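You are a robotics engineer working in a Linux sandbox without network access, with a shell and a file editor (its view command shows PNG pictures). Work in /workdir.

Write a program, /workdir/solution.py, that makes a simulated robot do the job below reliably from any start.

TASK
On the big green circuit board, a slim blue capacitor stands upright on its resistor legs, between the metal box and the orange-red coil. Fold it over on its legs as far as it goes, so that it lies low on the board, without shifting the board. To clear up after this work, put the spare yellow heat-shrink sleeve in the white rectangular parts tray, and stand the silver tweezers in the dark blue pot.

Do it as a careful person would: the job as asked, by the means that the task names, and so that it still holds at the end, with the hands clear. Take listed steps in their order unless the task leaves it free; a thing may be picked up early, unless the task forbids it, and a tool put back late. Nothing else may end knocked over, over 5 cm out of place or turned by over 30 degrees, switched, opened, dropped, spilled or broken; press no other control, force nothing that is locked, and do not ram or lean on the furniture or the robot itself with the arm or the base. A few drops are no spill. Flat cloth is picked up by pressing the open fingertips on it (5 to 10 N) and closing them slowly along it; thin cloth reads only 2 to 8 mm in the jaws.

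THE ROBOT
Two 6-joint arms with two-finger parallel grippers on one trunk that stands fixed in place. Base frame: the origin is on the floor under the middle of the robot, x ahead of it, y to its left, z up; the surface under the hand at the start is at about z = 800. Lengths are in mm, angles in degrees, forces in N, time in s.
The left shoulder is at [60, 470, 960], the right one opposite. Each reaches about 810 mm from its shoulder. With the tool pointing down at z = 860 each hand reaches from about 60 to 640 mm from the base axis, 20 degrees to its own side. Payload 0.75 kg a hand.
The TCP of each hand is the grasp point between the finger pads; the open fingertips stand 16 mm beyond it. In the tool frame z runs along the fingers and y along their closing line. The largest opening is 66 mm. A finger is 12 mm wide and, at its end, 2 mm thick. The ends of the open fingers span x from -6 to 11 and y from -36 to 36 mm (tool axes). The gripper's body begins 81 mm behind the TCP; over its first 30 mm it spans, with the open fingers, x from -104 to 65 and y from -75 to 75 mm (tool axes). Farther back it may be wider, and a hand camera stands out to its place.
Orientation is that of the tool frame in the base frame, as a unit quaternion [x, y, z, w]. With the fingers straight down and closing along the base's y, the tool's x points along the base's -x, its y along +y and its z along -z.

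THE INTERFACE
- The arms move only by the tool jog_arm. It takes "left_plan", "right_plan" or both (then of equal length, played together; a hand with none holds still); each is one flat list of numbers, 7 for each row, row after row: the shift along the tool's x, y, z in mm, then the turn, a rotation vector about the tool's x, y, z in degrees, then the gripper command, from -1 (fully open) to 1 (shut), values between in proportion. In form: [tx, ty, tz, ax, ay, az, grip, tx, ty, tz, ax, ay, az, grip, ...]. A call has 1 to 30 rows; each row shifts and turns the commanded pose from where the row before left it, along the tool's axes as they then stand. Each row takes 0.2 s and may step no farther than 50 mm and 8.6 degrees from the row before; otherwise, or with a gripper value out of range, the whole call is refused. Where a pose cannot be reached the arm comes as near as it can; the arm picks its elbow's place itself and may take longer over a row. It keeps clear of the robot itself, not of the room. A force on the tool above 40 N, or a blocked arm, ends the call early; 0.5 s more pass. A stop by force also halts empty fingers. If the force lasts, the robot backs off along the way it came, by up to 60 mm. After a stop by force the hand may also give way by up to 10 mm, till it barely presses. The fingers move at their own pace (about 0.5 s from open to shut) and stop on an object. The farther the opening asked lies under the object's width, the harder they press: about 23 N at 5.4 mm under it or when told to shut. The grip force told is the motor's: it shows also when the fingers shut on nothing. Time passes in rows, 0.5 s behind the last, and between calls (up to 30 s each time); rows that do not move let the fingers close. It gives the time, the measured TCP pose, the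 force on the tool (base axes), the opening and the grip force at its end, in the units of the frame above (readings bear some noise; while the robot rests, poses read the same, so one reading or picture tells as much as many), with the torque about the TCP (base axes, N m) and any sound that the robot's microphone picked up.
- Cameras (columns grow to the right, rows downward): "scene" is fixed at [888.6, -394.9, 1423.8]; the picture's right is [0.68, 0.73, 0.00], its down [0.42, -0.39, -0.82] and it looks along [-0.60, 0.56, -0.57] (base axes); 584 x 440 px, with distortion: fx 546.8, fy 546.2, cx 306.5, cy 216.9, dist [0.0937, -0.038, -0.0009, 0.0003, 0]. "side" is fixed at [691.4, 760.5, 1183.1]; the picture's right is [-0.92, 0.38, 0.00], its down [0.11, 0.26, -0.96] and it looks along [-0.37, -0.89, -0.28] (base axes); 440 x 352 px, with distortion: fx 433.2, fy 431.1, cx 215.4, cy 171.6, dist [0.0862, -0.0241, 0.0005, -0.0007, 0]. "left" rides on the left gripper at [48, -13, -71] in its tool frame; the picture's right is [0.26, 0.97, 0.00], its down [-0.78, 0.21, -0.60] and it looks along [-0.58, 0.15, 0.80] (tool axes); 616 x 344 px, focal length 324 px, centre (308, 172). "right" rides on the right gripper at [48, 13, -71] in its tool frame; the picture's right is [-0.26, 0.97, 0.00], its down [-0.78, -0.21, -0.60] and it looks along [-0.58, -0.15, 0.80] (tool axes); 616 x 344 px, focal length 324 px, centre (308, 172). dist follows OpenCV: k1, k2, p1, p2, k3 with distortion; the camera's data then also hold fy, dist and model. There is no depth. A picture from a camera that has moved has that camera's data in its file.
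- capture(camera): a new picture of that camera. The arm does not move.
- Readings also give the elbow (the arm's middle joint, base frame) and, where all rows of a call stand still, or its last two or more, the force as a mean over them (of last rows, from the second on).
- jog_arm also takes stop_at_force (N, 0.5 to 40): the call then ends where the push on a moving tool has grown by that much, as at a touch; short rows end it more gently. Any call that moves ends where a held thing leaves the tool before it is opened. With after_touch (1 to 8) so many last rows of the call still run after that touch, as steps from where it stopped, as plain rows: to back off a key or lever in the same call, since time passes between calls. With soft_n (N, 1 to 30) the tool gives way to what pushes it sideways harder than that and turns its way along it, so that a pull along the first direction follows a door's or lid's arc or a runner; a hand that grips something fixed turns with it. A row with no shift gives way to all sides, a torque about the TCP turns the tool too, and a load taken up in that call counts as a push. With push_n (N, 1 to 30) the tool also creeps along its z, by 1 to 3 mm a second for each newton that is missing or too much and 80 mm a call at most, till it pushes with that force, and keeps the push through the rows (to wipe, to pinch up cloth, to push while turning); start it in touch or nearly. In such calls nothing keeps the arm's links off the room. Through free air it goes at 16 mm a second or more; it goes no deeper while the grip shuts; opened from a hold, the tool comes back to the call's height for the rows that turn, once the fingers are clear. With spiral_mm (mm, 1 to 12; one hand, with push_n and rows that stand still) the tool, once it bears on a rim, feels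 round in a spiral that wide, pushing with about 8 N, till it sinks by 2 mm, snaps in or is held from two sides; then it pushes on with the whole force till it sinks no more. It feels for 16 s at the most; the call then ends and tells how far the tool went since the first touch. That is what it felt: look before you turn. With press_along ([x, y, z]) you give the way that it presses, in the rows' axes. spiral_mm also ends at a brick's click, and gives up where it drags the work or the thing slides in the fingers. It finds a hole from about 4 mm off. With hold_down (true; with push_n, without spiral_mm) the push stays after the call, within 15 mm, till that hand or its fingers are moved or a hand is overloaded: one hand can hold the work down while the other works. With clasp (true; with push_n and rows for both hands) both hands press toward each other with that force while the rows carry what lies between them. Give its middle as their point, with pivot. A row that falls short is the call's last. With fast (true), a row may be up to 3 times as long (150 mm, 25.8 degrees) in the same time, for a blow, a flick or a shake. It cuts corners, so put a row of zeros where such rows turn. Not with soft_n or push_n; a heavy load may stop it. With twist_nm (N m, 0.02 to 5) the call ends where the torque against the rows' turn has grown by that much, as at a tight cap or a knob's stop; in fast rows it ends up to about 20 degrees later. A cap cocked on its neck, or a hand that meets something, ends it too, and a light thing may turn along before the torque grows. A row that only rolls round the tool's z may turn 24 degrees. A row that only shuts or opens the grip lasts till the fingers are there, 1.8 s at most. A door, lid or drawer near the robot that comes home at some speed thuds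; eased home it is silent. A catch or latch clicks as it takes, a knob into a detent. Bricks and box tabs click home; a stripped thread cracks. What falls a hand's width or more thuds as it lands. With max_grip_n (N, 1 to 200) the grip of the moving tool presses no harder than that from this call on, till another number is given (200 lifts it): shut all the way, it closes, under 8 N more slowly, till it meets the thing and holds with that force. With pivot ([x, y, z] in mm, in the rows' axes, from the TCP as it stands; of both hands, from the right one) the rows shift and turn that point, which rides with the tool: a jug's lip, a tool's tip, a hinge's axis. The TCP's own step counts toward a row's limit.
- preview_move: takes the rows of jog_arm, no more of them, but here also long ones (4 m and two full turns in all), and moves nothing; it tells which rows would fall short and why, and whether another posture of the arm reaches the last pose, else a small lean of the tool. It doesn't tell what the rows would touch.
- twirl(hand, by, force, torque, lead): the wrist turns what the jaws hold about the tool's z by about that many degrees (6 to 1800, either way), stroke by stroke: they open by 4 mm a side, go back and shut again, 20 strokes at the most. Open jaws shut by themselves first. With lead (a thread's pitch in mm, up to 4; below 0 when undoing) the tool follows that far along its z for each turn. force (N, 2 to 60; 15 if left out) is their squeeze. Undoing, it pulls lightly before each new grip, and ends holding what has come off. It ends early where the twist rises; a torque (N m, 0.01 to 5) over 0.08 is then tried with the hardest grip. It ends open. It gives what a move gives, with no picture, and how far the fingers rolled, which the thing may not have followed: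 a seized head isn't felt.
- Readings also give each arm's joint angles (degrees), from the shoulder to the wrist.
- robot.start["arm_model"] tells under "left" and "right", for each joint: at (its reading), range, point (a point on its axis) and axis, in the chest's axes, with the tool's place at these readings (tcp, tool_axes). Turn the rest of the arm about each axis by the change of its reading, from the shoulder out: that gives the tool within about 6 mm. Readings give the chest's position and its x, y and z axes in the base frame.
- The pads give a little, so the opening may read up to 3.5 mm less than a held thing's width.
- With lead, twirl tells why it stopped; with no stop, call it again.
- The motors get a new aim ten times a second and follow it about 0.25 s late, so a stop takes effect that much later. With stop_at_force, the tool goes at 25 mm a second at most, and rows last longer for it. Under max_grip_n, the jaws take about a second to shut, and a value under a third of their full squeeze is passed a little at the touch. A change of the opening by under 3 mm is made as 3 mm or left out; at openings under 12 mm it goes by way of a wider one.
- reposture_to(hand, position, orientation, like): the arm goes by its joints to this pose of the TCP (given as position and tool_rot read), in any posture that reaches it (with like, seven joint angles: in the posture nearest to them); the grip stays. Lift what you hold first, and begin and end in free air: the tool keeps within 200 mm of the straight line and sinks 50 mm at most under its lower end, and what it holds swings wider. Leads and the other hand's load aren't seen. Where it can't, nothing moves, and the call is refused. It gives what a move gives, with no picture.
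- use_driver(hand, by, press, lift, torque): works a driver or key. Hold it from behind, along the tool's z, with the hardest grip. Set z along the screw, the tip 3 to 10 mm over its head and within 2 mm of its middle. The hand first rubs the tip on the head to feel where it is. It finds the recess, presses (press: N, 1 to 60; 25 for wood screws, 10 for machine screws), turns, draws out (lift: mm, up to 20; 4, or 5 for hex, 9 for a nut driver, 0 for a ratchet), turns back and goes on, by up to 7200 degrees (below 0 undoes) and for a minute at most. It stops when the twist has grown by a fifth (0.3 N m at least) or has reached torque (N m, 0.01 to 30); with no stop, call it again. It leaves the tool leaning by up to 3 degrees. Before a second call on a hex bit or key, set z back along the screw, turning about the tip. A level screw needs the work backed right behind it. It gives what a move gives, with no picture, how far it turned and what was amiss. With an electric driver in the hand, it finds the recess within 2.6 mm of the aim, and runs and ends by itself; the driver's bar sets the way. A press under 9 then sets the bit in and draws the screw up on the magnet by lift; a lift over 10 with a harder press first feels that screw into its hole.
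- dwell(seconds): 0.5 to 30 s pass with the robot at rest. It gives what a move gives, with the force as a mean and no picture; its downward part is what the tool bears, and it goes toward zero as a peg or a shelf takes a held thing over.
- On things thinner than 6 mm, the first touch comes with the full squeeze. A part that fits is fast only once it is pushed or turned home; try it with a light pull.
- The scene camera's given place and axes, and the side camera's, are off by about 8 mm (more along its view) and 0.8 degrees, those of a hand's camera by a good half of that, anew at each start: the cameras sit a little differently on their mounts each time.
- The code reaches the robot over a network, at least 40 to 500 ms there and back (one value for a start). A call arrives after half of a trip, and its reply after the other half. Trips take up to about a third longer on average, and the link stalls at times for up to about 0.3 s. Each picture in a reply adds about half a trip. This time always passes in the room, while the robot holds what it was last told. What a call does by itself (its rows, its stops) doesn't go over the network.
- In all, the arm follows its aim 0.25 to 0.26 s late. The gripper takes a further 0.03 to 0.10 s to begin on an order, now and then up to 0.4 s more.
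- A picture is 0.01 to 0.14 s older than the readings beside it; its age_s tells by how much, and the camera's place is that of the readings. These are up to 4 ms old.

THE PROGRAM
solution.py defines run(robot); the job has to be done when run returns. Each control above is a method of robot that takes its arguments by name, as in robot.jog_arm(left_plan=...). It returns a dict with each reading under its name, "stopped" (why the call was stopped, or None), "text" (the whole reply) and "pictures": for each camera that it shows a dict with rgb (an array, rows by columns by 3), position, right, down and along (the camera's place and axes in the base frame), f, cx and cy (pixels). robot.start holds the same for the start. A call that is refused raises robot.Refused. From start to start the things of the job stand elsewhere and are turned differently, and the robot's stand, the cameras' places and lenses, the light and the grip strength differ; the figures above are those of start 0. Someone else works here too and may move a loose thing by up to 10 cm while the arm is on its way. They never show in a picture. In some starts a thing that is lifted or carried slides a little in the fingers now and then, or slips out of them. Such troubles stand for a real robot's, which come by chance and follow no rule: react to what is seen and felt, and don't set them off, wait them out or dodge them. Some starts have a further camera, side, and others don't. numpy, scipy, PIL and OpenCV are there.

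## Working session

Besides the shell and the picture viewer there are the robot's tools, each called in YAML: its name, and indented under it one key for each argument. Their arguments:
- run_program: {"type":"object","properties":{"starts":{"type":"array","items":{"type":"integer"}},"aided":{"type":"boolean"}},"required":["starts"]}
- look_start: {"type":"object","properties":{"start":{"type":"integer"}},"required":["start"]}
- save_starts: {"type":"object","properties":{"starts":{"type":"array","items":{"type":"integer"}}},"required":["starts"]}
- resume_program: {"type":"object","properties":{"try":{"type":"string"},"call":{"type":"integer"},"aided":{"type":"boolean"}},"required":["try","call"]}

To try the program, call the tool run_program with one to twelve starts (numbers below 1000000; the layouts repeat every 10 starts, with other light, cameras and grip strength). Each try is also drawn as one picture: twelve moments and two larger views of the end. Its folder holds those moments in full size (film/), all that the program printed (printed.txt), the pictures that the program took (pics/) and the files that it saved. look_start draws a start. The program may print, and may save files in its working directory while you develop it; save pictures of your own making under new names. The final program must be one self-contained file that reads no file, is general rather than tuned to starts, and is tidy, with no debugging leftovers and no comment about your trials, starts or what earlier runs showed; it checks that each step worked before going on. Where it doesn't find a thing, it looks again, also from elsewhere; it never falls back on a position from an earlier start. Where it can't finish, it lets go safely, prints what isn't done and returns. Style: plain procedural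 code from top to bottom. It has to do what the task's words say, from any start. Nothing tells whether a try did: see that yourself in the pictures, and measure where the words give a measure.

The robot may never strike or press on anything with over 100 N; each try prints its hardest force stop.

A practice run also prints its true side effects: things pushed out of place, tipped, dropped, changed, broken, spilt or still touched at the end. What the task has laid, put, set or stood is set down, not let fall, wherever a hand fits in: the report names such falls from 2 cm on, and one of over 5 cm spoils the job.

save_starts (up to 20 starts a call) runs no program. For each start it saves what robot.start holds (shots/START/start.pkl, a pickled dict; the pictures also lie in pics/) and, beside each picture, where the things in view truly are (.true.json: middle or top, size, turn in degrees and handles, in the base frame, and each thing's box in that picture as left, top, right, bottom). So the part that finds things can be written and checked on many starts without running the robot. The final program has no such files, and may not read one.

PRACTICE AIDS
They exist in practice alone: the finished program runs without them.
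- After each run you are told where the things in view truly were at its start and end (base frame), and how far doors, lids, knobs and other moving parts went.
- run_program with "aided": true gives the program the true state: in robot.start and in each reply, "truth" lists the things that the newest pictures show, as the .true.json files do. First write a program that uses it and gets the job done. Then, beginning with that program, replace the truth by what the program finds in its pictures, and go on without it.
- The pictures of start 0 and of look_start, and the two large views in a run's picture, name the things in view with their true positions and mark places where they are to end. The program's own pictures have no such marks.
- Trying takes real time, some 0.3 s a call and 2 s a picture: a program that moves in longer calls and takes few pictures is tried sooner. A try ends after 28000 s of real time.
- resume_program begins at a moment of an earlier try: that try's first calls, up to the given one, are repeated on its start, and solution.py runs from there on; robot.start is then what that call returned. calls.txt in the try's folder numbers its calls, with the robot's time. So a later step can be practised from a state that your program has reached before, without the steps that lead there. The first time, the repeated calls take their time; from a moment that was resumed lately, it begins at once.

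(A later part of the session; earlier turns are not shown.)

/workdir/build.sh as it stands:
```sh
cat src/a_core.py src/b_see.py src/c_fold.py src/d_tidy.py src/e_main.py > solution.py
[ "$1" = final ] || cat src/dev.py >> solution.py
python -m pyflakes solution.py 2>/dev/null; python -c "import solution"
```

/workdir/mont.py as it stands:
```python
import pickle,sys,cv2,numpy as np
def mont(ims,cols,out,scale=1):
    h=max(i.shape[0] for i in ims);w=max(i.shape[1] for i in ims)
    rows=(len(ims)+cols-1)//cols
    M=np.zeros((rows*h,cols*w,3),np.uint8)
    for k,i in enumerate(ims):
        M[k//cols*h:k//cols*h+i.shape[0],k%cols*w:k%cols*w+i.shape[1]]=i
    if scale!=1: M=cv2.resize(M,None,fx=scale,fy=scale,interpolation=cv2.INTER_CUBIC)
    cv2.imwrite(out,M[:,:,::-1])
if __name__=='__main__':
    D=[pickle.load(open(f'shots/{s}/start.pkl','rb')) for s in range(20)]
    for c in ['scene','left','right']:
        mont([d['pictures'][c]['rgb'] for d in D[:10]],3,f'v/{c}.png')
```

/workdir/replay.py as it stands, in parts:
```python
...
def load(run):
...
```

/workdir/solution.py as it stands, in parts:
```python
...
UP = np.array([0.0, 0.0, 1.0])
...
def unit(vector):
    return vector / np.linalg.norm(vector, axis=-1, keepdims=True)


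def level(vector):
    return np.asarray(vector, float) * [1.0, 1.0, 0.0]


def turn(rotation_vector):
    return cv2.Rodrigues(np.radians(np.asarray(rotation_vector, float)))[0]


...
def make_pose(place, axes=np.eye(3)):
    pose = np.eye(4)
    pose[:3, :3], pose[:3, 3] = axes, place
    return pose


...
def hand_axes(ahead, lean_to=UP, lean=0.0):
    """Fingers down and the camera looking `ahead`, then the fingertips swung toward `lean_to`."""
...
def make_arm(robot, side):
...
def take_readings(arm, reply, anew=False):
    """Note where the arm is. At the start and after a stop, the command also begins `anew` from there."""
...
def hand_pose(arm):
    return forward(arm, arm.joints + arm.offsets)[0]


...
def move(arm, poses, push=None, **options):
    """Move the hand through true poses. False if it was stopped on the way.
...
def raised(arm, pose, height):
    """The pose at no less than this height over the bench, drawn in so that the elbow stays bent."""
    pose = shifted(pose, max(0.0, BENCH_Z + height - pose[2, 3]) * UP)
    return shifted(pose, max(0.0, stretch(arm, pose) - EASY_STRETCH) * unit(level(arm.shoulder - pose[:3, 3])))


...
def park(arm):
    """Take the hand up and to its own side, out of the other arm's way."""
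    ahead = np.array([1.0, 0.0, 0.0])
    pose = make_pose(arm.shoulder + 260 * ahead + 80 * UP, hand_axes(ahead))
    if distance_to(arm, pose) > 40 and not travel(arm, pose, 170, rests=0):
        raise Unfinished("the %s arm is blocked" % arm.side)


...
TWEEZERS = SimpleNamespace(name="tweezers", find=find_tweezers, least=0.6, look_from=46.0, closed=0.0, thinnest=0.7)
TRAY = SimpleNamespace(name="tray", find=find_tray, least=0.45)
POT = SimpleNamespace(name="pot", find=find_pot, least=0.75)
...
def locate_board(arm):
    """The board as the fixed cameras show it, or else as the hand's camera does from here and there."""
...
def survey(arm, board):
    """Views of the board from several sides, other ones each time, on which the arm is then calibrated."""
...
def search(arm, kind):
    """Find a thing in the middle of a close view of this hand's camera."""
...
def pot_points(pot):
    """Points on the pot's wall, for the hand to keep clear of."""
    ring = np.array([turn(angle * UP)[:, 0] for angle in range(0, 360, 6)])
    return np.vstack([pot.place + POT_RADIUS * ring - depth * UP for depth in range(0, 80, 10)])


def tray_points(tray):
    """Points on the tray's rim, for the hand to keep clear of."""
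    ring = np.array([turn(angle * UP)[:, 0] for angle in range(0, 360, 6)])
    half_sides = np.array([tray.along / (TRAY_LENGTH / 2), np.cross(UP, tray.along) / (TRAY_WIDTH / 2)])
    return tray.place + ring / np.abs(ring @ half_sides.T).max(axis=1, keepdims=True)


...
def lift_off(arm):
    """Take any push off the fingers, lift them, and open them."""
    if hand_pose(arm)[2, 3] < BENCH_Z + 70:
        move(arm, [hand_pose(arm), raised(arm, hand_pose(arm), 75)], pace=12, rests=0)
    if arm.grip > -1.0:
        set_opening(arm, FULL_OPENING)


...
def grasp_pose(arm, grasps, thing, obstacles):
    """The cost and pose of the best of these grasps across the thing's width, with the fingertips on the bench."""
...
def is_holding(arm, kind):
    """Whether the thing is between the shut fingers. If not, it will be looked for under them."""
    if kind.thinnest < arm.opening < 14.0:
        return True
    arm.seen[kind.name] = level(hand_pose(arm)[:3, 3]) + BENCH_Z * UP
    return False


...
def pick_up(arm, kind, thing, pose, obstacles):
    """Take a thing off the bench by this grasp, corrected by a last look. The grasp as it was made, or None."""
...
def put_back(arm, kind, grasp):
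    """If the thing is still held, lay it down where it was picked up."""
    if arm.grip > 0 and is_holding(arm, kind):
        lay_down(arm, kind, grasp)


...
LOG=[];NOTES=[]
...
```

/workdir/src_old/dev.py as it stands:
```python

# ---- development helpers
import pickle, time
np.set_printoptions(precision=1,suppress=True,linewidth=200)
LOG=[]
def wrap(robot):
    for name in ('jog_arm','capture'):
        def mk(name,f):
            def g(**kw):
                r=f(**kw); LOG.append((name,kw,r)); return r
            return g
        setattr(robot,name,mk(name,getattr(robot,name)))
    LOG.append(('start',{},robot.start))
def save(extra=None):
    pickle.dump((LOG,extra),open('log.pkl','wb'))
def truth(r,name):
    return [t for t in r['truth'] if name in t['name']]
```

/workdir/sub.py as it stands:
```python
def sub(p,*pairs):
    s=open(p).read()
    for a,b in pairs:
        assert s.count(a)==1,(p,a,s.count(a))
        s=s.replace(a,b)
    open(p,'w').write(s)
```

View /workdir/v/a.png

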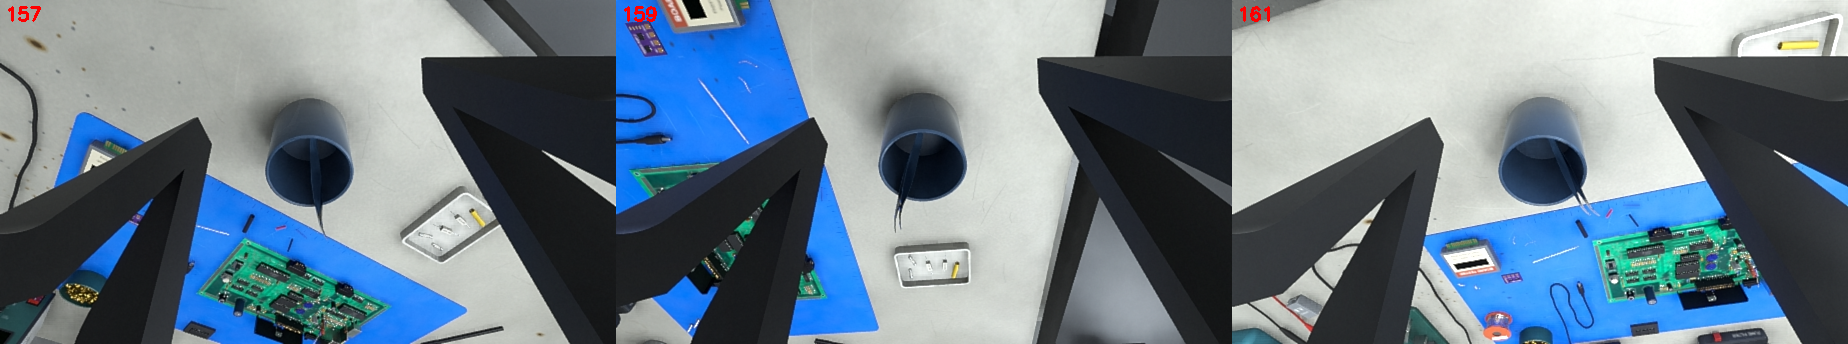

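```bash
cd /workdir && cat > src/exp1.py <<'EOF'

def in_hand(arm):
    r=arm.robot.capture(camera='scene');t=[t for t in r['truth'] if 'curved' in t['name']]
    if not t: return None
    h=hand_pose(arm);return (np.array(t[0]['centre'])-h[:3,3])@h[:3,:3]
move_joints=_mj
def job(robot):
    left, right = make_arm(robot, "left"), make_arm(robot, "right")
    left.other, right.other = right, left
    left.seen = right.seen = {}
    arm=left;park(right);survey(arm,locate_board(arm))
    tray=tray_points(search(arm, TRAY))
    for offset,way in [(25,-1),(35,-1),(15,-1),(25,-1),(35,-1),(-25,1),(-39,1)]:
        pot=search(arm,POT);obstacles = np.vstack([pot_points(pot), tray])
        tw=search(arm,TWEEZERS)
        pose=grasp_pose(arm,[(offset,way,0)],tw,obstacles)[1]
        if pose is None: print(offset,'no pose');continue
        g=pick_up(arm,TWEEZERS,tw,pose,obstacles)
        if g is None: print(offset,'FAILED');continue
        ops=[arm.opening];out=unit(level(g[:3,3]-arm.shoulder))
        up=make_pose(level(g[:3,3])+950*UP,hand_axes(out))
        move(arm,[raised(arm,g,150),raised(arm,up,150)],pace=30,rests=2);ops.append(arm.opening)
        flat=make_pose(up[:3,3]+50*UP+60*out,hand_axes(out,out,75));hs=[in_hand(arm)]
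        for k in range(4):
            if is_holding(arm,TWEEZERS):
                move(arm,[flat,raised(arm,up,190),flat],pace=30,rests=2);ops.append(arm.opening)
                if k in(0,3): hs.append(in_hand(arm))
        print('==',offset,ops,*hs)
        move(arm,[raised(arm,up,150)],pace=30)
        put_back(arm,TWEEZERS,g);lift_off(arm)
EOF
sh build.sh; cat src/exp1.py >> solution.py
```

```text
(no output)
```

run_program:
  starts: [15,21,10]
  aided: true

```text
start 15: the program ran to its end; ended at 552 s after 209 calls; force stops 0; side effects: none; picture: runs/030_start15/film.png
truly, at the start (base frame, mm): upright blue capacitor middle [663.0, 161.0, 824.0], turned to -0.0 degrees (shut 0.0, open 68.0); wide heat-shrink sleeve middle [410.0, 270.0, 803.0], turned -90.0 degrees; white parts tray top [380.0, 150.0, 803.0], turned -90.0 degrees; curved tweezers middle [361.0, -8.0, 801.0], turned 171.0 degrees; tool pot middle [328.0, -119.0, 840.0], turned -137.0 degrees; cement resistor middle [362.0, 150.0, 806.0], turned -96.0 degrees; cement resistor middle [386.0, 150.0, 806.0], turned -82.0 degrees; white parts tray middle [380.0, 150.0, 807.0], turned -90.0 degrees; one-amp ceramic fuse middle [416.0, 166.0, 806.0], turned -90.0 degrees; tweezers leaf middle [362.0, -8.0, 805.0], turned to 5.0 degrees (shut 5.0, open 0.0); two-amp ceramic fuse middle [410.0, 136.0, 806.0], turned -70.0 degrees; thin heat-shrink sleeve middle [516.0, -32.0, 803.0], turned -125.0 degrees; wide heat-shrink sleeve middle [534.0, -72.0, 805.0], turned -80.0 degrees; video chip middle [609.0, 172.0, 811.0], turned -90.0 degrees; thin heat-shrink sleeve middle [538.0, -2.0, 803.0], turned -70.0 degrees; flux brush middle [559.0, 395.0, 807.0],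 turned -28.0 degrees
truly, at the end (base frame, mm): upright blue capacitor middle [663.0, 161.0, 824.0], turned to -0.0 degrees (shut 0.0, open 68.0); wide heat-shrink sleeve middle [410.0, 270.0, 803.0], turned -90.0 degrees; white parts tray top [380.0, 150.0, 803.0], turned -90.0 degrees; curved tweezers middle [310.0, 27.0, 805.0], turned -73.0 degrees; tool pot middle [328.0, -119.0, 840.0], turned -137.0 degrees; tweezers leaf middle [306.0, 26.0, 805.0], turned to 5.0 degrees (shut 5.0, open 0.0); cement resistor middle [362.0, 150.0, 806.0], turned -96.0 degrees; white parts tray middle [380.0, 150.0, 807.0], turned -90.0 degrees; cement resistor middle [386.0, 150.0, 806.0], turned -82.0 degrees; two-amp ceramic fuse middle [410.0, 136.0, 806.0], turned -70.0 degrees; one-amp ceramic fuse middle [416.0, 166.0, 806.0], turned -90.0 degrees; thin heat-shrink sleeve middle [516.0, -32.0, 803.0], turned -125.0 degrees; thin heat-shrink sleeve middle [538.0, -2.0, 803.0], turned -70.0 degrees; wide heat-shrink sleeve middle [534.0, -72.0, 805.0], turned -80.0 degrees; processor chip middle [600.0, 8.0, 811.0], turned -90.0 degrees; video chip middle [609.0, 172.0, 811.0], turned -90.0 degrees
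truly, parts that move: upright blue capacitor turns from 0 (shut) to 68 (open) degrees: -0 at the start, -0 to -0 on the way, -0 at the end; tweezers leaf turns from 5 (shut) to 0 (open) degrees: 5 at the start, -0 to 5 on the way, 5 at the end; phase trimmer wheel turns from -130 (shut) to 130 (open) degrees: -0 at the start, -0 to -0 on the way, -0 at the end; hue trimmer wheel turns from -130 (shut) to 130 (open) degrees: -0 at the start, -0 to -0 on the way, -0 at the end; board power switch slides from 0 (shut) to 6 (open) mm: 0 at the start, 0 to 0 on the way, 0 at the end
37 picked True 5.4 ('z 799.0', array([26.3, -7.3]), 0)
41 STOP left stopped in row 24 (left hand): the held thing left the tool; the comma
== 25 [5.4, 5.4, 0.0] [34.2 -1.1 -2. ] [225.  -54.5 -45.4]
59 picked True 3.2 ('z 798.2', array([-29.8,  19.4]), 0)
69 STOP left stopped in row 15 (left hand): the held thing left the tool; the comma
== 35 [3.2, 3.2, 3.2, 3.2, 3.2, 0.0] [48.  -1.8 -2.2] [42.2 -0.4 -6. ] [144.3 -33.1 125.2]
87 picked True 1.3 ('z 798.4', array([ 5.2, 16.4]), 0)
== 15 [1.3, 1.3, 1.3, 1.3, 1.3, 1.3] [22.4 -2.4 -7.1] [ 17.7  -0.8 -10. ] [17.4 -0.1 -8.4]
121 picked True 1.0 ('z 798.5', array([ 6.5, 24. ]), 1)
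== 25 [1.0, 1.0, 1.0, 1.0, 1.0, 1.0] [31.9 -1.8 -4.3] [27.3 -0.7 -6.5] [29.4 -0.8 -3.8]
156 picked True 1.0 ('z 798.6', array([ 9.2, 31.9]), 0)
== 35 [1.0, 1.0, 1.0, 1.0, 1.0, 1.0] [39.9 -1.7 -6.2] [34.5 -0.6 -8.4] [35.  -1.3 -4.4]
188 picked True 1.0 ('z 798.1', array([ -3.5, -24.9]), 0)
== -25 [1.0, 1.0, 1.0, 1.0, 1.0, 1.0] [36.4 -1.8 -6. ] [31.5 -0.7 -7.1] [31.8 -0.7 -3.4]
210 picked False 65.8 None
-39 FAILED

start 21: the program ran to its end; ended at 621 s after 250 calls; force stops 0; side effects: none; picture: runs/030_start21/film.png
truly, at the start (base frame, mm): upright blue capacitor middle [663.0, 161.0, 824.0], turned to -0.0 degrees (shut 0.0, open 68.0); wide heat-shrink sleeve middle [410.0, 270.0, 803.0], turned -90.0 degrees; white parts tray top [380.0, 150.0, 803.0], turned -90.0 degrees; curved tweezers middle [336.0, 26.0, 801.0], turned -164.0 degrees; tool pot middle [374.0, -86.0, 840.0], turned -68.0 degrees; tweezers leaf middle [335.0, 26.0, 805.0], turned to 5.0 degrees (shut 5.0, open 0.0); cement resistor middle [362.0, 150.0, 806.0], turned -96.0 degrees; cement resistor middle [386.0, 150.0, 806.0], turned -82.0 degrees; white parts tray middle [380.0, 150.0, 807.0], turned -90.0 degrees; two-amp ceramic fuse middle [410.0, 136.0, 806.0], turned -70.0 degrees; fine heat-shrink sleeve middle [510.0, -2.0, 803.0], turned -15.0 degrees; wide heat-shrink sleeve middle [534.0, -72.0, 805.0], turned -80.0 degrees; one-amp ceramic fuse middle [416.0, 166.0, 806.0], turned -90.0 degrees; thin heat-shrink sleeve middle [538.0, -2.0, 803.0], turned -70.0 degrees; solid-core audio wire middle [581.0, -122.0, 803.0], turned -90.0 degrees; processor chip middle [600.0, 8.0, 811.0], turned -90.0 degrees
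truly, at the end (base frame, mm): upright blue capacitor middle [663.0, 161.0, 824.0], turned to -0.0 degrees (shut 0.0, open 68.0); wide heat-shrink sleeve middle [410.0, 270.0, 803.0], turned -90.0 degrees; white parts tray top [381.0, 151.0, 803.0], turned -90.0 degrees; curved tweezers middle [246.0, -27.0, 805.0], turned 124.0 degrees; tool pot middle [374.0, -86.0, 840.0], turned -68.0 degrees; tweezers leaf middle [249.0, -25.0, 805.0], turned to 5.0 degrees (shut 5.0, open 0.0); cement resistor middle [362.0, 150.0, 806.0], turned -96.0 degrees; white parts tray middle [381.0, 151.0, 807.0], turned -90.0 degrees; cement resistor middle [386.0, 150.0, 806.0], turned -82.0 degrees; two-amp ceramic fuse middle [410.0, 136.0, 806.0], turned -70.0 degrees; one-amp ceramic fuse middle [416.0, 166.0, 806.0], turned -90.0 degrees; thin heat-shrink sleeve middle [538.0, -2.0, 803.0], turned -70.0 degrees; wide heat-shrink sleeve middle [534.0, -72.0, 805.0], turned -80.0 degrees; block battery middle [593.0, -565.0, 808.0], turned 105.0 degrees; iron cord middle [599.0, -400.0, 806.0]; processor chip middle [600.0, 8.0, 811.0], turned -90.0 degrees
truly, parts that move: upright blue capacitor turns from 0 (shut) to 68 (open) degrees: -0 at the start, -0 to -0 on the way, -0 at the end; tweezers leaf turns from 5 (shut) to 0 (open) degrees: 5 at the start, -0 to 5 on the way, 5 at the end; phase trimmer wheel turns from -130 (shut) to 130 (open) degrees: -0 at the start, -0 to -0 on the way, -0 at the end; hue trimmer wheel turns from -130 (shut) to 130 (open) degrees: -0 at the start, -0 to -0 on the way, -0 at the end
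35 picked True 5.5 ('z 801.7', array([25. ,  5.8]), 0)
38 STOP left stopped in row 30 (left hand): the held thing left the tool; the comma
== 25 [5.5, 5.5, 0.0] [ 31.1 -10.6   0.2] [  23.8 -133.1  188.8]
58 picked True 1.0 ('z 802.3', array([ 10.3, -35. ]), 0)
== 35 [1.0, 1.0, 1.0, 1.0, 1.0, 1.0] [39.9 -9.8 -2.8] [ 43.8 -13.   -4.7] [ 43.1 -11.1  -0.7]
93 picked True 1.3 ('z 802.3', array([  4.6, -15.3]), 0)
== 15 [1.3, 1.3, 1.3, 1.3, 1.3, 1.3] [ 18.2 -10.7  -3.4] [ 21.4 -12.2  -4.2] [ 22.2 -11.6  -0.5]
127 picked True 1.0 ('z 802.5', array([  6.7, -24.5]), 1)
== 25 [1.0, 1.0, 1.0, 1.0, 1.0, 1.0] [ 27.3 -10.3  -3.2] [ 30.2 -12.3  -4.4] [ 31.4 -10.9  -1. ]
158 picked True 1.0 ('z 802.3', array([ 13.5, -33.9]), 1)
== 35 [1.0, 1.0, 1.0, 1.0, 1.0, 1.0] [37.  -9.7 -3.1] [ 40.5 -12.5  -4.5] [ 40.  -11.2  -1.2]
191 picked True 1.0 ('z 802.1', array([-16.5,  18. ]), 1)
== -25 [1.0, 1.0, 1.0, 1.0, 1.0, 1.0] [ 28.6 -10.4  -2.4] [ 31.4 -10.8  -5. ] [ 30.9 -10.8  -1.2]
228 picked True 1.3 ('z 802.4', array([-21.9,  30.7]), 1)
== -39 [1.3, 1.3, 1.3, 1.3, 1.3, 1.3] [42.3 -9.4 -1. ] [ 44.9 -10.3  -3.4] [46.1 -9.8 -2.4]

start 10: the program ran to its end; ended at 263 s after 109 calls; force stops 0; side effects: none; picture: runs/030_start10/film.png
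truly, at the start (base frame, mm): upright blue capacitor middle [663.0, 161.0, 824.0], turned to -0.0 degrees (shut 0.0, open 68.0); wide heat-shrink sleeve middle [410.0, 270.0, 803.0], turned -90.0 degrees; white parts tray top [380.0, 150.0, 803.0], turned -90.0 degrees; curved tweezers middle [357.0, 31.0, 801.0], turned 173.0 degrees; tool pot middle [443.0, -106.0, 840.0], turned 17.0 degrees; tweezers leaf middle [357.0, 31.0, 805.0], turned to 5.0 degrees (shut 5.0, open 0.0); cement resistor middle [362.0, 150.0, 806.0], turned -96.0 degrees; cement resistor middle [386.0, 150.0, 806.0], turned -82.0 degrees; one-amp ceramic fuse middle [416.0, 166.0, 806.0], turned -90.0 degrees; white parts tray middle [380.0, 150.0, 807.0], turned -90.0 degrees; two-amp ceramic fuse middle [410.0, 136.0, 806.0], turned -70.0 degrees; thin heat-shrink sleeve middle [516.0, -32.0, 803.0], turned -125.0 degrees; fine heat-shrink sleeve middle [510.0, -2.0, 803.0], turned -15.0 degrees; wide heat-shrink sleeve middle [534.0, -72.0, 805.0], turned -80.0 degrees; thin heat-shrink sleeve middle [538.0, -2.0, 803.0], turned -70.0 degrees; solid-core audio wire middle [581.0, -122.0, 803.0], turned -90.0 degrees
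truly, at the end (base frame, mm): upright blue capacitor middle [663.0, 161.0, 824.0], turned to -0.0 degrees (shut 0.0, open 68.0); wide heat-shrink sleeve middle [410.0, 270.0, 803.0], turned -90.0 degrees; white parts tray top [380.0, 150.0, 803.0], turned -90.0 degrees; curved tweezers middle [416.0, 2.0, 801.0], turned -45.0 degrees; tool pot middle [443.0, -106.0, 840.0], turned 17.0 degrees; tweezers leaf middle [416.0, 1.0, 805.0], turned to 5.0 degrees (shut 5.0, open 0.0); two-amp ceramic fuse middle [410.0, 136.0, 806.0], turned -70.0 degrees; cement resistor middle [386.0, 150.0, 806.0], turned -82.0 degrees; white parts tray middle [380.0, 150.0, 807.0], turned -90.0 degrees; thin heat-shrink sleeve middle [538.0, -2.0, 803.0], turned -70.0 degrees; cement resistor middle [362.0, 150.0, 806.0], turned -96.0 degrees; one-amp ceramic fuse middle [416.0, 166.0, 806.0], turned -90.0 degrees; wide heat-shrink sleeve middle [534.0, -72.0, 805.0], turned -80.0 degrees; processor chip middle [600.0, 8.0, 811.0], turned -90.0 degrees; board power switch middle [612.0, -44.0, 816.0], slid to 0.0 (shut 0.0, open 6.0); bus buffer chip middle [629.0, 70.0, 811.0], turned -90.0 degrees
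truly, parts that move: upright blue capacitor turns from 0 (shut) to 68 (open) degrees: -0 at the start, -0 to -0 on the way, -0 at the end; tweezers leaf turns from 5 (shut) to 0 (open) degrees: 5 at the start, 5 to 5 on the way, 5 at the end; phase trimmer wheel turns from -130 (shut) to 130 (open) degrees: -0 at the start, -0 to -0 on the way, -0 at the end; hue trimmer wheel turns from -130 (shut) to 130 (open) degrees: -0 at the start, -0 to -0 on the way, -0 at the end; board power switch slides from 0 (shut) to 6 (open) mm: 0 at the start, 0 to 0 on the way, 0 at the end
35 picked True 5.3 ('z 800.8', array([26.9, -2.2]), 0)
38 STOP left stopped in row 26 (left hand): the held thing left the tool; the comma
== 25 [5.3, 5.1, 0.0] [26.7 -5.7 -0.2] [ 39.1 -44.3 159.7]
56 picked True 7.7 ('z 800.6', array([-12.3,  31.6]), 0)
60 STOP left stopped in row 8 (left hand): the held thing left the tool; the comman
== 35 [7.7, 7.3, 0.0] [31.8 -4.4  2.7] [108.1  30.   98.3]
15 no pose
25 no pose
35 no pose
98 picked False 65.8 None
-25 FAILED
110 picked False 65.8 None
-39 FAILED
```

```bash
cd /workdir && python - <<'EOF'
from sub import sub
sub('src/exp1.py',("move_joints=_mj\n","""move_joints=_mj
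FORCE=[6]
_so=set_opening
def set_opening(arm,opening,rests=3,**o):
    if opening==0: _so(arm,opening,8,max_grip_n=FORCE[0])
    else: _so(arm,opening,rests,**o)
"""),("for offset,way in [(25,-1),(35,-1),(15,-1),(25,-1),(35,-1),(-25,1),(-39,1)]:","for offset,way,FORCE[0] in [(-25,1,6),(-39,1,6),(-25,1,3),(-39,1,12),(25,-1,6)]:"),
("print('==',offset,ops,*hs)","print('==',offset,FORCE,LOG[-2][2]['left_grasp_force'] if LOG[-2][0]=='jog_arm' else '',ops,*hs)"),
("put_back(arm,TWEEZERS,g);lift_off(arm)","if not is_holding(arm,TWEEZERS): break\n        put_back(arm,TWEEZERS,g);lift_off(arm)"))
EOF
sh build.sh; cat src/exp1.py >> solution.py
```

```text
(no output)
```

run_program:
  starts: [15,21,10]
  aided: true

```text
start 15: the program ran to its end; ended at 244 s after 92 calls; force stops 0; side effects: none; picture: runs/031_start15/film.png
truly, at the start (base frame, mm): upright blue capacitor middle [663.0, 161.0, 824.0], turned to -0.0 degrees (shut 0.0, open 68.0); wide heat-shrink sleeve middle [410.0, 270.0, 803.0], turned -90.0 degrees; white parts tray top [380.0, 150.0, 803.0], turned -90.0 degrees; curved tweezers middle [361.0, -8.0, 801.0], turned 171.0 degrees; tool pot middle [328.0, -119.0, 840.0], turned -137.0 degrees; cement resistor middle [362.0, 150.0, 806.0], turned -96.0 degrees; cement resistor middle [386.0, 150.0, 806.0], turned -82.0 degrees; white parts tray middle [380.0, 150.0, 807.0], turned -90.0 degrees; one-amp ceramic fuse middle [416.0, 166.0, 806.0], turned -90.0 degrees; tweezers leaf middle [362.0, -8.0, 805.0], turned to 5.0 degrees (shut 5.0, open 0.0); two-amp ceramic fuse middle [410.0, 136.0, 806.0], turned -70.0 degrees; thin heat-shrink sleeve middle [516.0, -32.0, 803.0], turned -125.0 degrees; wide heat-shrink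 sleeve middle [534.0, -72.0, 805.0], turned -80.0 degrees; video chip middle [609.0, 172.0, 811.0], turned -90.0 degrees; thin heat-shrink sleeve middle [538.0, -2.0, 803.0], turned -70.0 degrees; flux brush middle [559.0, 395.0, 807.0], turned -28.0 degrees
truly, at the end (base frame, mm): upright blue capacitor middle [663.0, 161.0, 824.0], turned to -0.0 degrees (shut 0.0, open 68.0); wide heat-shrink sleeve middle [410.0, 270.0, 803.0], turned -90.0 degrees; white parts tray top [380.0, 150.0, 803.0], turned -90.0 degrees; curved tweezers middle [501.0, -84.0, 807.0], turned -69.0 degrees; tool pot middle [328.0, -119.0, 840.0], turned -137.0 degrees; cement resistor middle [362.0, 150.0, 806.0], turned -96.0 degrees; cement resistor middle [386.0, 150.0, 806.0], turned -82.0 degrees; two-amp ceramic fuse middle [410.0, 136.0, 806.0], turned -70.0 degrees; white parts tray middle [380.0, 150.0, 807.0], turned -90.0 degrees; one-amp ceramic fuse middle [416.0, 166.0, 806.0], turned -90.0 degrees; thin heat-shrink sleeve middle [516.0, -32.0, 803.0], turned -125.0 degrees; tweezers leaf middle [501.0, -83.0, 803.0], turned to 5.0 degrees (shut 5.0, open 0.0); thin heat-shrink sleeve middle [538.0, -2.0, 803.0], turned -70.0 degrees; wide heat-shrink sleeve middle [534.0, -72.0, 805.0], turned -80.0 degrees; processor chip middle [600.0, 8.0, 811.0], turned -90.0 degrees; board power switch middle [612.0, -44.0, 816.0], slid to 0.0 (shut 0.0, open 6.0)
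truly, parts that move: upright blue capacitor turns from 0 (shut) to 68 (open) degrees: -0 at the start, -0 to -0 on the way, -0 at the end; tweezers leaf turns from 5 (shut) to 0 (open) degrees: 5 at the start, 4.5 to 5 on the way, 5 at the end; phase trimmer wheel turns from -130 (shut) to 130 (open) degrees: -0 at the start, -0 to -0 on the way, -0 at the end; hue trimmer wheel turns from -130 (shut) to 130 (open) degrees: -0 at the start, -0 to -0 on the way, -0 at the end; board power switch slides from 0 (shut) to 6 (open) mm: 0 at the start, 0 to 0 on the way, 0 at the end
41 picked False 65.9 None
-25 FAILED
56 picked False 65.9 None
-39 FAILED
73 picked False 65.9 None
-25 FAILED
86 picked True 7.8 ('z 798.3', array([-36.5,   8. ]), 0)
92 STOP left stopped in row 6 (left hand): the held thing left the tool; the comman
== -39 [12]  [7.8, 7.8, 7.5, 0.0] [41.  -0.4 -2.5] [36.3  0.8 -5.4]

start 21: the program ran to its end; ended at 219 s after 83 calls; force stops 0; side effects: none; picture: runs/031_start21/film.png
truly, at the start (base frame, mm): upright blue capacitor middle [663.0, 161.0, 824.0], turned to -0.0 degrees (shut 0.0, open 68.0); wide heat-shrink sleeve middle [410.0, 270.0, 803.0], turned -90.0 degrees; white parts tray top [380.0, 150.0, 803.0], turned -90.0 degrees; curved tweezers middle [336.0, 26.0, 801.0], turned -164.0 degrees; tool pot middle [374.0, -86.0, 840.0], turned -68.0 degrees; tweezers leaf middle [335.0, 26.0, 805.0], turned to 5.0 degrees (shut 5.0, open 0.0); cement resistor middle [362.0, 150.0, 806.0], turned -96.0 degrees; cement resistor middle [386.0, 150.0, 806.0], turned -82.0 degrees; white parts tray middle [380.0, 150.0, 807.0], turned -90.0 degrees; two-amp ceramic fuse middle [410.0, 136.0, 806.0], turned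 -70.0 degrees; fine heat-shrink sleeve middle [510.0, -2.0, 803.0], turned -15.0 degrees; wide heat-shrink sleeve middle [534.0, -72.0, 805.0], turned -80.0 degrees; one-amp ceramic fuse middle [416.0, 166.0, 806.0], turned -90.0 degrees; thin heat-shrink sleeve middle [538.0, -2.0, 803.0], turned -70.0 degrees; solid-core audio wire middle [581.0, -122.0, 803.0], turned -90.0 degrees; processor chip middle [600.0, 8.0, 811.0], turned -90.0 degrees
truly, at the end (base frame, mm): upright blue capacitor middle [663.0, 161.0, 824.0], turned to -0.0 degrees (shut 0.0, open 68.0); wide heat-shrink sleeve middle [410.0, 270.0, 803.0], turned -90.0 degrees; white parts tray top [380.0, 151.0, 803.0], turned -91.0 degrees; curved tweezers middle [293.0, 103.0, 809.0], turned 54.0 degrees; tool pot middle [374.0, -86.0, 840.0], turned -68.0 degrees; tweezers leaf middle [292.0, 103.0, 813.0], turned to 5.0 degrees (shut 5.0, open 0.0); cement resistor middle [362.0, 151.0, 806.0], turned -96.0 degrees; cement resistor middle [386.0, 151.0, 806.0], turned -82.0 degrees; white parts tray middle [380.0, 151.0, 807.0], turned -91.0 degrees; two-amp ceramic fuse middle [410.0, 137.0, 806.0], turned -70.0 degrees; one-amp ceramic fuse middle [416.0, 166.0, 806.0], turned -90.0 degrees; thin heat-shrink sleeve middle [538.0, -2.0, 803.0], turned -70.0 degrees; wide heat-shrink sleeve middle [534.0, -72.0, 805.0], turned -80.0 degrees; processor chip middle [600.0, 8.0, 811.0], turned -90.0 degrees; board power switch middle [612.0, -44.0, 816.0], slid to 0.0 (shut 0.0, open 6.0); solid-core audio wire middle [581.0, -122.0, 803.0], turned -90.0 degrees
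truly, parts that move: upright blue capacitor turns from 0 (shut) to 68 (open) degrees: -0 at the start, -0 to -0 on the way, -0 at the end; tweezers leaf turns from 5 (shut) to 0 (open) degrees: 5 at the start, 5 to 5 on the way, 5 at the end; phase trimmer wheel turns from -130 (shut) to 130 (open) degrees: -0 at the start, -0 to -0 on the way, -0 at the end; hue trimmer wheel turns from -130 (shut) to 130 (open) degrees: -0 at the start, -0 to -0 on the way, -0 at the end; board power switch slides from 0 (shut) to 6 (open) mm: 0 at the start, 0 to 0 on the way, 0 at the end
37 picked False 65.8 None
-25 FAILED
51 picked False 65.8 None
-39 FAILED
67 picked False 66.0 None
-25 FAILED
79 picked True 8.1 ('z 801.6', array([-36.2, -11.1]), 0)
82 STOP left stopped in row 22 (left hand): the held thing left the tool; the comma
== -39 [12] 0.1 [8.1, 7.8, 0.0] [39.3 -9.6  3.8] [219.4  26.2  14.2]

start 10: the program ran to its end; ended at 104 s after 41 calls; force stops 0; side effects: none; picture: runs/031_start10/film.png
truly, at the start (base frame, mm): upright blue capacitor middle [663.0, 161.0, 824.0], turned to -0.0 degrees (shut 0.0, open 68.0); wide heat-shrink sleeve middle [410.0, 270.0, 803.0], turned -90.0 degrees; white parts tray top [380.0, 150.0, 803.0], turned -90.0 degrees; curved tweezers middle [357.0, 31.0, 801.0], turned 173.0 degrees; tool pot middle [443.0, -106.0, 840.0], turned 17.0 degrees; tweezers leaf middle [357.0, 31.0, 805.0], turned to 5.0 degrees (shut 5.0, open 0.0); cement resistor middle [362.0, 150.0, 806.0], turned -96.0 degrees; cement resistor middle [386.0, 150.0, 806.0], turned -82.0 degrees; one-amp ceramic fuse middle [416.0, 166.0, 806.0], turned -90.0 degrees; white parts tray middle [380.0, 150.0, 807.0], turned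 -90.0 degrees; two-amp ceramic fuse middle [410.0, 136.0, 806.0], turned -70.0 degrees; thin heat-shrink sleeve middle [516.0, -32.0, 803.0], turned -125.0 degrees; fine heat-shrink sleeve middle [510.0, -2.0, 803.0], turned -15.0 degrees; wide heat-shrink sleeve middle [534.0, -72.0, 805.0], turned -80.0 degrees; thin heat-shrink sleeve middle [538.0, -2.0, 803.0], turned -70.0 degrees; solid-core audio wire middle [581.0, -122.0, 803.0], turned -90.0 degrees
truly, at the end (base frame, mm): upright blue capacitor middle [663.0, 161.0, 824.0], turned to -0.0 degrees (shut 0.0, open 68.0); wide heat-shrink sleeve middle [410.0, 270.0, 803.0], turned -90.0 degrees; white parts tray top [380.0, 150.0, 803.0], turned -90.0 degrees; curved tweezers middle [328.0, -7.0, 805.0], turned -69.0 degrees; tool pot middle [443.0, -106.0, 840.0], turned 17.0 degrees; tweezers leaf middle [328.0, -7.0, 801.0], turned to 5.0 degrees (shut 5.0, open 0.0); cement resistor middle [362.0, 150.0, 806.0], turned -96.0 degrees; two-amp ceramic fuse middle [410.0, 136.0, 806.0], turned -70.0 degrees; cement resistor middle [386.0, 150.0, 806.0], turned -82.0 degrees; white parts tray middle [380.0, 150.0, 807.0], turned -90.0 degrees; one-amp ceramic fuse middle [416.0, 166.0, 806.0], turned -90.0 degrees; thin heat-shrink sleeve middle [538.0, -2.0, 803.0], turned -70.0 degrees; wide heat-shrink sleeve middle [534.0, -72.0, 805.0], turned -80.0 degrees; processor chip middle [600.0, 8.0, 811.0], turned -90.0 degrees; board power switch middle [612.0, -44.0, 816.0], slid to 0.0 (shut 0.0, open 6.0); solid-core audio wire middle [581.0, -122.0, 803.0], turned -90.0 degrees
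truly, parts that move: upright blue capacitor turns from 0 (shut) to 68 (open) degrees: -0 at the start, -0 to -0 on the way, -0 at the end; tweezers leaf turns from 5 (shut) to 0 (open) degrees: 5 at the start, 5 to 5 on the way, 5 at the end; phase trimmer wheel turns from -130 (shut) to 130 (open) degrees: -0 at the start, -0 to -0 on the way, -0 at the end; hue trimmer wheel turns from -130 (shut) to 130 (open) degrees: -0 at the start, -0 to -0 on the way, -0 at the end; board power switch slides from 0 (shut) to 6 (open) mm: 0 at the start, 0 to 0 on the way, 0 at the end
36 picked True 8.8 ('z 800.4', array([-24.5,   2.9]), 0)
40 STOP left stopped in row 7 (left hand): the held thing left the tool; the comman
== -25 [6] 1.2 [8.8, 8.8, 0.0] [19.3 -3.1 -0.4] [117.9 -35.1 105.3]
```

```bash
cd /workdir && cat > src/exp1.py <<'EOF'

def in_hand(arm,tag):
    r=arm.robot.capture(camera=arm.side);t=[t for t in r['truth'] if 'leaf' in t['name']]
    if not t or arm.opening<0.7: print(tag,arm.opening,'-');return
    t=t[0];h=hand_pose(arm);R=h[:3,:3];p=(np.array(t['pivot'])-h[:3,3])@R;a=np.array(t['axis'])@R;d=unit(np.array(t['centre'])-t['pivot'])@R
    print(tag,arm.opening,np.round(p),'roll %.0f pitch %.0f'%(np.degrees(np.arcsin(a[2]*np.sign(a[1]))),np.degrees(np.arcsin(d[2]))))
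move_joints=_mj
def job(robot):
    left, right = make_arm(robot, "left"), make_arm(robot, "right")
    left.other, right.other = right, left
    left.seen = right.seen = {}
    arm=left;park(right);survey(arm,locate_board(arm))
    tray=tray_points(search(arm, TRAY))
    for offset,way in [(-39,1),(-12,1),(-25,1)]:
        pot=search(arm,POT);obstacles = np.vstack([pot_points(pot), tray])
        tw=search(arm,TWEEZERS)
        pose=grasp_pose(arm,[(offset,way,0)],tw,obstacles)[1]
        if pose is None: print(offset,'no pose');continue
        g=pick_up(arm,TWEEZERS,tw,pose,obstacles)
        if g is None: print(offset,'FAILED');continue
        in_hand(arm,'lifted')
        for k in range(2):
            take_readings(arm,robot.dwell(seconds=30));in_hand(arm,'rest')
        if not is_holding(arm,TWEEZERS): lift_off(arm);continue
        p=raised(arm,g,25)
        for k in range(3):
            move(arm,[make_pose(p[:3,3]+[20,20,10],turn(20*UP)@p[:3,:3]),p,make_pose(p[:3,3]+[-20,20,10],turn(-20*UP)@p[:3,:3]),p]*3,pace=30,rests=2);in_hand(arm,'level')
            if not is_holding(arm,TWEEZERS): break
        if not is_holding(arm,TWEEZERS): lift_off(arm);continue
        if offset!=-25:
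            put_back(arm,TWEEZERS,g);lift_off(arm);continue
        out=unit(level(g[:3,3]-arm.shoulder))
        up=make_pose(level(g[:3,3])+950*UP,hand_axes(out))
        move(arm,[raised(arm,g,150),raised(arm,up,150)],pace=30,rests=2);in_hand(arm,'up')
        for a in (20,40,60,80,80,60,40,20,0,40,80,40,0):
            move(arm,[make_pose(up[:3,3]+(50*UP+60*out)*a/75,hand_axes(out,out,a))],pace=30,rests=2);in_hand(arm,a)
            if not is_holding(arm,TWEEZERS): break
EOF
sh build.sh; cat src/exp1.py >> solution.py
```

```text
(no output)
```

run_program:
  starts: [15,21]
  aided: true

```text
start 15: the program ran to its end; ended at 478 s after 135 calls; force stops 0; side effects: tweezers was dropped, not set down; picture: runs/032_start15/film.png
truly, at the start (base frame, mm): upright blue capacitor middle [663.0, 161.0, 824.0], turned to -0.0 degrees (shut 0.0, open 68.0); wide heat-shrink sleeve middle [410.0, 270.0, 803.0], turned -90.0 degrees; white parts tray top [380.0, 150.0, 803.0], turned -90.0 degrees; curved tweezers middle [361.0, -8.0, 801.0], turned 171.0 degrees; tool pot middle [328.0, -119.0, 840.0], turned -137.0 degrees; cement resistor middle [362.0, 150.0, 806.0], turned -96.0 degrees; cement resistor middle [386.0, 150.0, 806.0], turned -82.0 degrees; white parts tray middle [380.0, 150.0, 807.0], turned -90.0 degrees; one-amp ceramic fuse middle [416.0, 166.0, 806.0], turned -90.0 degrees; tweezers leaf middle [362.0, -8.0, 805.0], turned to 5.0 degrees (shut 5.0, open 0.0); two-amp ceramic fuse middle [410.0, 136.0, 806.0], turned -70.0 degrees; thin heat-shrink sleeve middle [516.0, -32.0, 803.0], turned -125.0 degrees; wide heat-shrink sleeve middle [534.0, -72.0, 805.0], turned -80.0 degrees; video chip middle [609.0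, 172.0, 811.0], turned -90.0 degrees; thin heat-shrink sleeve middle [538.0, -2.0, 803.0], turned -70.0 degrees; flux brush middle [559.0, 395.0, 807.0], turned -28.0 degrees
truly, at the end (base frame, mm): upright blue capacitor middle [663.0, 161.0, 824.0], turned to -0.0 degrees (shut 0.0, open 68.0); wide heat-shrink sleeve middle [410.0, 270.0, 803.0], turned -90.0 degrees; white parts tray top [380.0, 150.0, 803.0], turned -90.0 degrees; curved tweezers middle [380.0, -13.0, 805.0], turned -25.0 degrees; tool pot middle [328.0, -119.0, 840.0], turned -137.0 degrees; tweezers leaf middle [378.0, -16.0, 805.0], turned to 5.0 degrees (shut 5.0, open 0.0); thin heat-shrink sleeve middle [516.0, -32.0, 803.0], turned -125.0 degrees; two-amp ceramic fuse middle [410.0, 136.0, 806.0], turned -70.0 degrees; cement resistor middle [386.0, 150.0, 806.0], turned -82.0 degrees; thin heat-shrink sleeve middle [538.0, -2.0, 803.0], turned -70.0 degrees; cement resistor middle [362.0, 150.0, 806.0], turned -96.0 degrees; white parts tray middle [380.0, 150.0, 807.0], turned -90.0 degrees; wide heat-shrink sleeve middle [534.0, -72.0, 805.0], turned -80.0 degrees; one-amp ceramic fuse middle [416.0, 166.0, 806.0], turned -90.0 degrees; processor chip middle [600.0, 8.0, 811.0], turned -90.0 degrees; board power switch middle [612.0, -44.0, 816.0], slid to 0.0 (shut 0.0, open 6.0)
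truly, parts that move: upright blue capacitor turns from 0 (shut) to 68 (open) degrees: -0 at the start, -0 to -0 on the way, -0 at the end; tweezers leaf turns from 5 (shut) to 0 (open) degrees: 5 at the start, 4 to 5 on the way, 5 at the end; phase trimmer wheel turns from -130 (shut) to 130 (open) degrees: -0 at the start, -0 to -0 on the way, -0 at the end; hue trimmer wheel turns from -130 (shut) to 130 (open) degrees: -0 at the start, -0 to -0 on the way, -0 at the end; board power switch slides from 0 (shut) to 6 (open) mm: 0 at the start, 0 to 0 on the way, 0 at the end
36 picked True 7.4 ('z 798.1', array([-36.1,   7.5]), 1)
lifted 7.4 [-8. -3. -4.] roll -0 pitch -4
rest 7.4 [-7. -2. -4.] roll -1 pitch -4
rest 7.4 [-8. -3. -4.] roll -0 pitch -3
level 7.4 [-8. -3. -3.] roll -1 pitch -2
level 7.2 [-7. -3. -3.] roll -1 pitch -4
46 STOP left stopped in row 24 (left hand): the held thing left the tool; the comma
level 0.0 -
64 picked True 8.6 ('z 798.3', array([-11.5,  -1. ]), 0)
lifted 8.6 [-32.  -5.  -4.] roll -0 pitch 0
rest 8.6 [-32.  -4.  -4.] roll 0 pitch 1
rest 8.6 [-32.  -4.  -4.] roll 0 pitch 1
level 8.6 [-32.  -4.  -3.] roll -0 pitch 1
level 8.6 [-31.  -4.  -3.] roll 0 pitch -0
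level 8.6 [-31.  -4.  -3.] roll -0 pitch 0
94 picked True 8.2 ('z 798.5', array([-24.7,  -3.7]), 0)
lifted 8.2 [-19.  -4.  -4.] roll 2 pitch 2
rest 8.2 [-19.  -4.  -4.] roll 1 pitch 2
rest 8.2 [-19.  -4.  -4.] roll 1 pitch 2
level 8.2 [-19.  -5.  -4.] roll 1 pitch 3
level 7.7 [-20.  -5.  -2.] roll 4 pitch 3
level 7.7 [-19.  -4.  -1.] roll 4 pitch 3
up 7.7 [-11.   1.  -2.] roll 5 pitch 3
20 7.7 [-12.   1.  -3.] roll 5 pitch 2
40 7.7 [-13.   1.  -4.] roll 5 pitch 1
60 7.7 [-15.   1.  -7.] roll 4 pitch 4
80 7.7 [-17.   1.  -6.] roll 4 pitch 1
80 7.7 [-17.   1.  -6.] roll 4 pitch 2
60 7.7 [-15.   1.  -6.] roll 5 pitch 2
40 7.7 [-13.   1.  -5.] roll 5 pitch 3
20 7.7 [-12.   1.  -3.] roll 5 pitch 3
0 7.7 [-11.   0.  -2.] roll 5 pitch 3
40 7.7 [-13.   1.  -5.] roll 5 pitch 2
129 STOP left stopped in row 4 (left hand): the held thing left the tool; the comman
80 0.0 -

start 21: the program ran to its end; ended at 479 s after 135 calls; force stops 0; side effects: none; picture: runs/032_start21/film.png
truly, at the start (base frame, mm): upright blue capacitor middle [663.0, 161.0, 824.0], turned to -0.0 degrees (shut 0.0, open 68.0); wide heat-shrink sleeve middle [410.0, 270.0, 803.0], turned -90.0 degrees; white parts tray top [380.0, 150.0, 803.0], turned -90.0 degrees; curved tweezers middle [336.0, 26.0, 801.0], turned -164.0 degrees; tool pot middle [374.0, -86.0, 840.0], turned -68.0 degrees; tweezers leaf middle [335.0, 26.0, 805.0], turned to 5.0 degrees (shut 5.0, open 0.0); cement resistor middle [362.0, 150.0, 806.0], turned -96.0 degrees; cement resistor middle [386.0, 150.0, 806.0], turned -82.0 degrees; white parts tray middle [380.0, 150.0, 807.0], turned -90.0 degrees; two-amp ceramic fuse middle [410.0, 136.0, 806.0], turned -70.0 degrees; fine heat-shrink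 sleeve middle [510.0, -2.0, 803.0], turned -15.0 degrees; wide heat-shrink sleeve middle [534.0, -72.0, 805.0], turned -80.0 degrees; one-amp ceramic fuse middle [416.0, 166.0, 806.0], turned -90.0 degrees; thin heat-shrink sleeve middle [538.0, -2.0, 803.0], turned -70.0 degrees; solid-core audio wire middle [581.0, -122.0, 803.0], turned -90.0 degrees; processor chip middle [600.0, 8.0, 811.0], turned -90.0 degrees
truly, at the end (base frame, mm): upright blue capacitor middle [663.0, 161.0, 824.0], turned to -0.0 degrees (shut 0.0, open 68.0); wide heat-shrink sleeve middle [410.0, 270.0, 803.0], turned -90.0 degrees; white parts tray top [380.0, 150.0, 803.0], turned -90.0 degrees; curved tweezers middle [223.0, -78.0, 801.0], turned 99.0 degrees; tool pot middle [374.0, -86.0, 840.0], turned -68.0 degrees; tweezers leaf middle [223.0, -78.0, 805.0], turned to 5.0 degrees (shut 5.0, open 0.0); cement resistor middle [362.0, 150.0, 806.0], turned -96.0 degrees; two-amp ceramic fuse middle [410.0, 136.0, 806.0], turned -70.0 degrees; cement resistor middle [386.0, 150.0, 806.0], turned -82.0 degrees; white parts tray middle [380.0, 150.0, 807.0], turned -90.0 degrees; one-amp ceramic fuse middle [416.0, 166.0, 806.0], turned -90.0 degrees; thin heat-shrink sleeve middle [538.0, -2.0, 803.0], turned -70.0 degrees; wide heat-shrink sleeve middle [534.0, -72.0, 805.0], turned -80.0 degrees; processor chip middle [600.0, 8.0, 811.0], turned -90.0 degrees; solid-core audio wire middle [581.0, -122.0, 803.0], turned -90.0 degrees; board power switch middle [612.0, -44.0, 816.0], slid to 0.0 (shut 0.0, open 6.0)
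truly, parts that move: upright blue capacitor turns from 0 (shut) to 68 (open) degrees: -0 at the start, -0 to -0 on the way, -0 at the end; tweezers leaf turns from 5 (shut) to 0 (open) degrees: 5 at the start, -0 to 5 on the way, 5 at the end; phase trimmer wheel turns from -130 (shut) to 130 (open) degrees: -0 at the start, -0 to -0 on the way, -0 at the end; hue trimmer wheel turns from -130 (shut) to 130 (open) degrees: -0 at the start, -0 to -0 on the way, -0 at the end; board power switch slides from 0 (shut) to 6 (open) mm: 0 at the start, 0 to 0 on the way, 0 at the end
35 picked True 7.3 ('z 801.1', array([-37.8,  -8.4]), 0)
lifted 7.3 [-10.  -1.   0.] roll -2 pitch -6
rest 7.3 [-10.  -1.  -0.] roll -0 pitch -4
rest 7.3 [-10.  -0.   0.] roll 0 pitch -5
level 7.3 [-10.  -0.  -0.] roll -0 pitch -4
level 6.5 [-10.  -0.   2.] roll -0 pitch 7
level 6.5 [-9. -1.  1.] roll 0 pitch 6
49 STOP left stopped in row 4 (left hand): the held thing left the tool; the comman
66 picked True 8.6 ('z 801.1', array([-10.9,  -4.7]), 0)
lifted 8.6 [-38.   0.  -0.] roll 1 pitch -6
rest 8.6 [-37.  -0.  -0.] roll 0 pitch -5
rest 8.6 [-38.  -0.  -1.] roll 0 pitch -4
level 7.8 [-37.  -0.   2.] roll 14 pitch -6
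level 7.8 [-38.  -0.   2.] roll 15 pitch -6
77 STOP left stopped in row 16 (left hand): the held thing left the tool; the comma
level 0.0 -
92 picked True 1.0 ('z 801.3', array([-23.8,  -1.3]), 0)
solution.py:1364: RuntimeWarning: invalid value encountered in arcsin
  print(tag,arm.opening,np.round(p),'roll %.0f pitch %.0f'%(np.degrees(np.arcsin(a[2]*np.sign(a[1]))),np.degrees(np.arcsin(d[2]))))
lifted 1.0 [-22.   1.  -3.] roll nan pitch -1
rest 1.0 [-22.   1.  -3.] roll nan pitch -1
rest 1.0 [-22.   1.  -3.] roll nan pitch -1
level 1.0 [-22.   1.  -3.] roll nan pitch -1
level 1.0 [-22.   1.  -1.] roll -89 pitch 2
level 1.0 [-21.   1.   0.] roll nan pitch 2
up 1.0 [ -9. -11.   3.] roll 89 pitch 2
20 1.0 [ -7. -11.   2.] roll 83 pitch 1
40 1.0 [ -8. -11.   0.] roll 84 pitch 2
60 1.0 [-7. -9. -1.] roll 83 pitch 1
80 1.0 [ -9. -17.  -2.] roll nan pitch 1
80 0.8 [ -9. -11.  -3.] roll 88 pitch 1
60 0.8 [-8. -9. -0.] roll 87 pitch 1
40 0.8 [ -6. -11.   2.] roll 86 pitch 2
20 0.8 [ -8. -11.   3.] roll 85 pitch 1
0 0.8 [ -9. -10.   4.] roll 88 pitch 1
40 0.8 [ -7. -11.   2.] roll 86 pitch 1
80 0.8 [ -9. -11.  -2.] roll 87 pitch 0
129 STOP left stopped in row 6 (left hand): the held thing left the tool; the comman
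40 0.0 -
```

```bash
cd /workdir && cat > t51.py <<'EOF'
import pickle,sys,cv2,numpy as np
from mont import mont
L,_=pickle.load(open(sys.argv[1]+'/log.pkl','rb'));a,b=int(sys.argv[2]),int(sys.argv[3])
ims=[]
for i,(n,kw,r) in enumerate(L):
    if n=='capture' and a<=i<=b and kw['camera']=='left':
        im=cv2.resize(r['pictures']['left']['rgb'][20:200,260:380],None,fx=2,fy=2,interpolation=cv2.INTER_CUBIC);cv2.putText(im,str(i),(5,20),0,0.6,(255,0,0),2);ims.append(im)
mont(ims,7,'v/a.png')
EOF
python t51.py runs/032_start21 92 129
```

```text
(no output)
```

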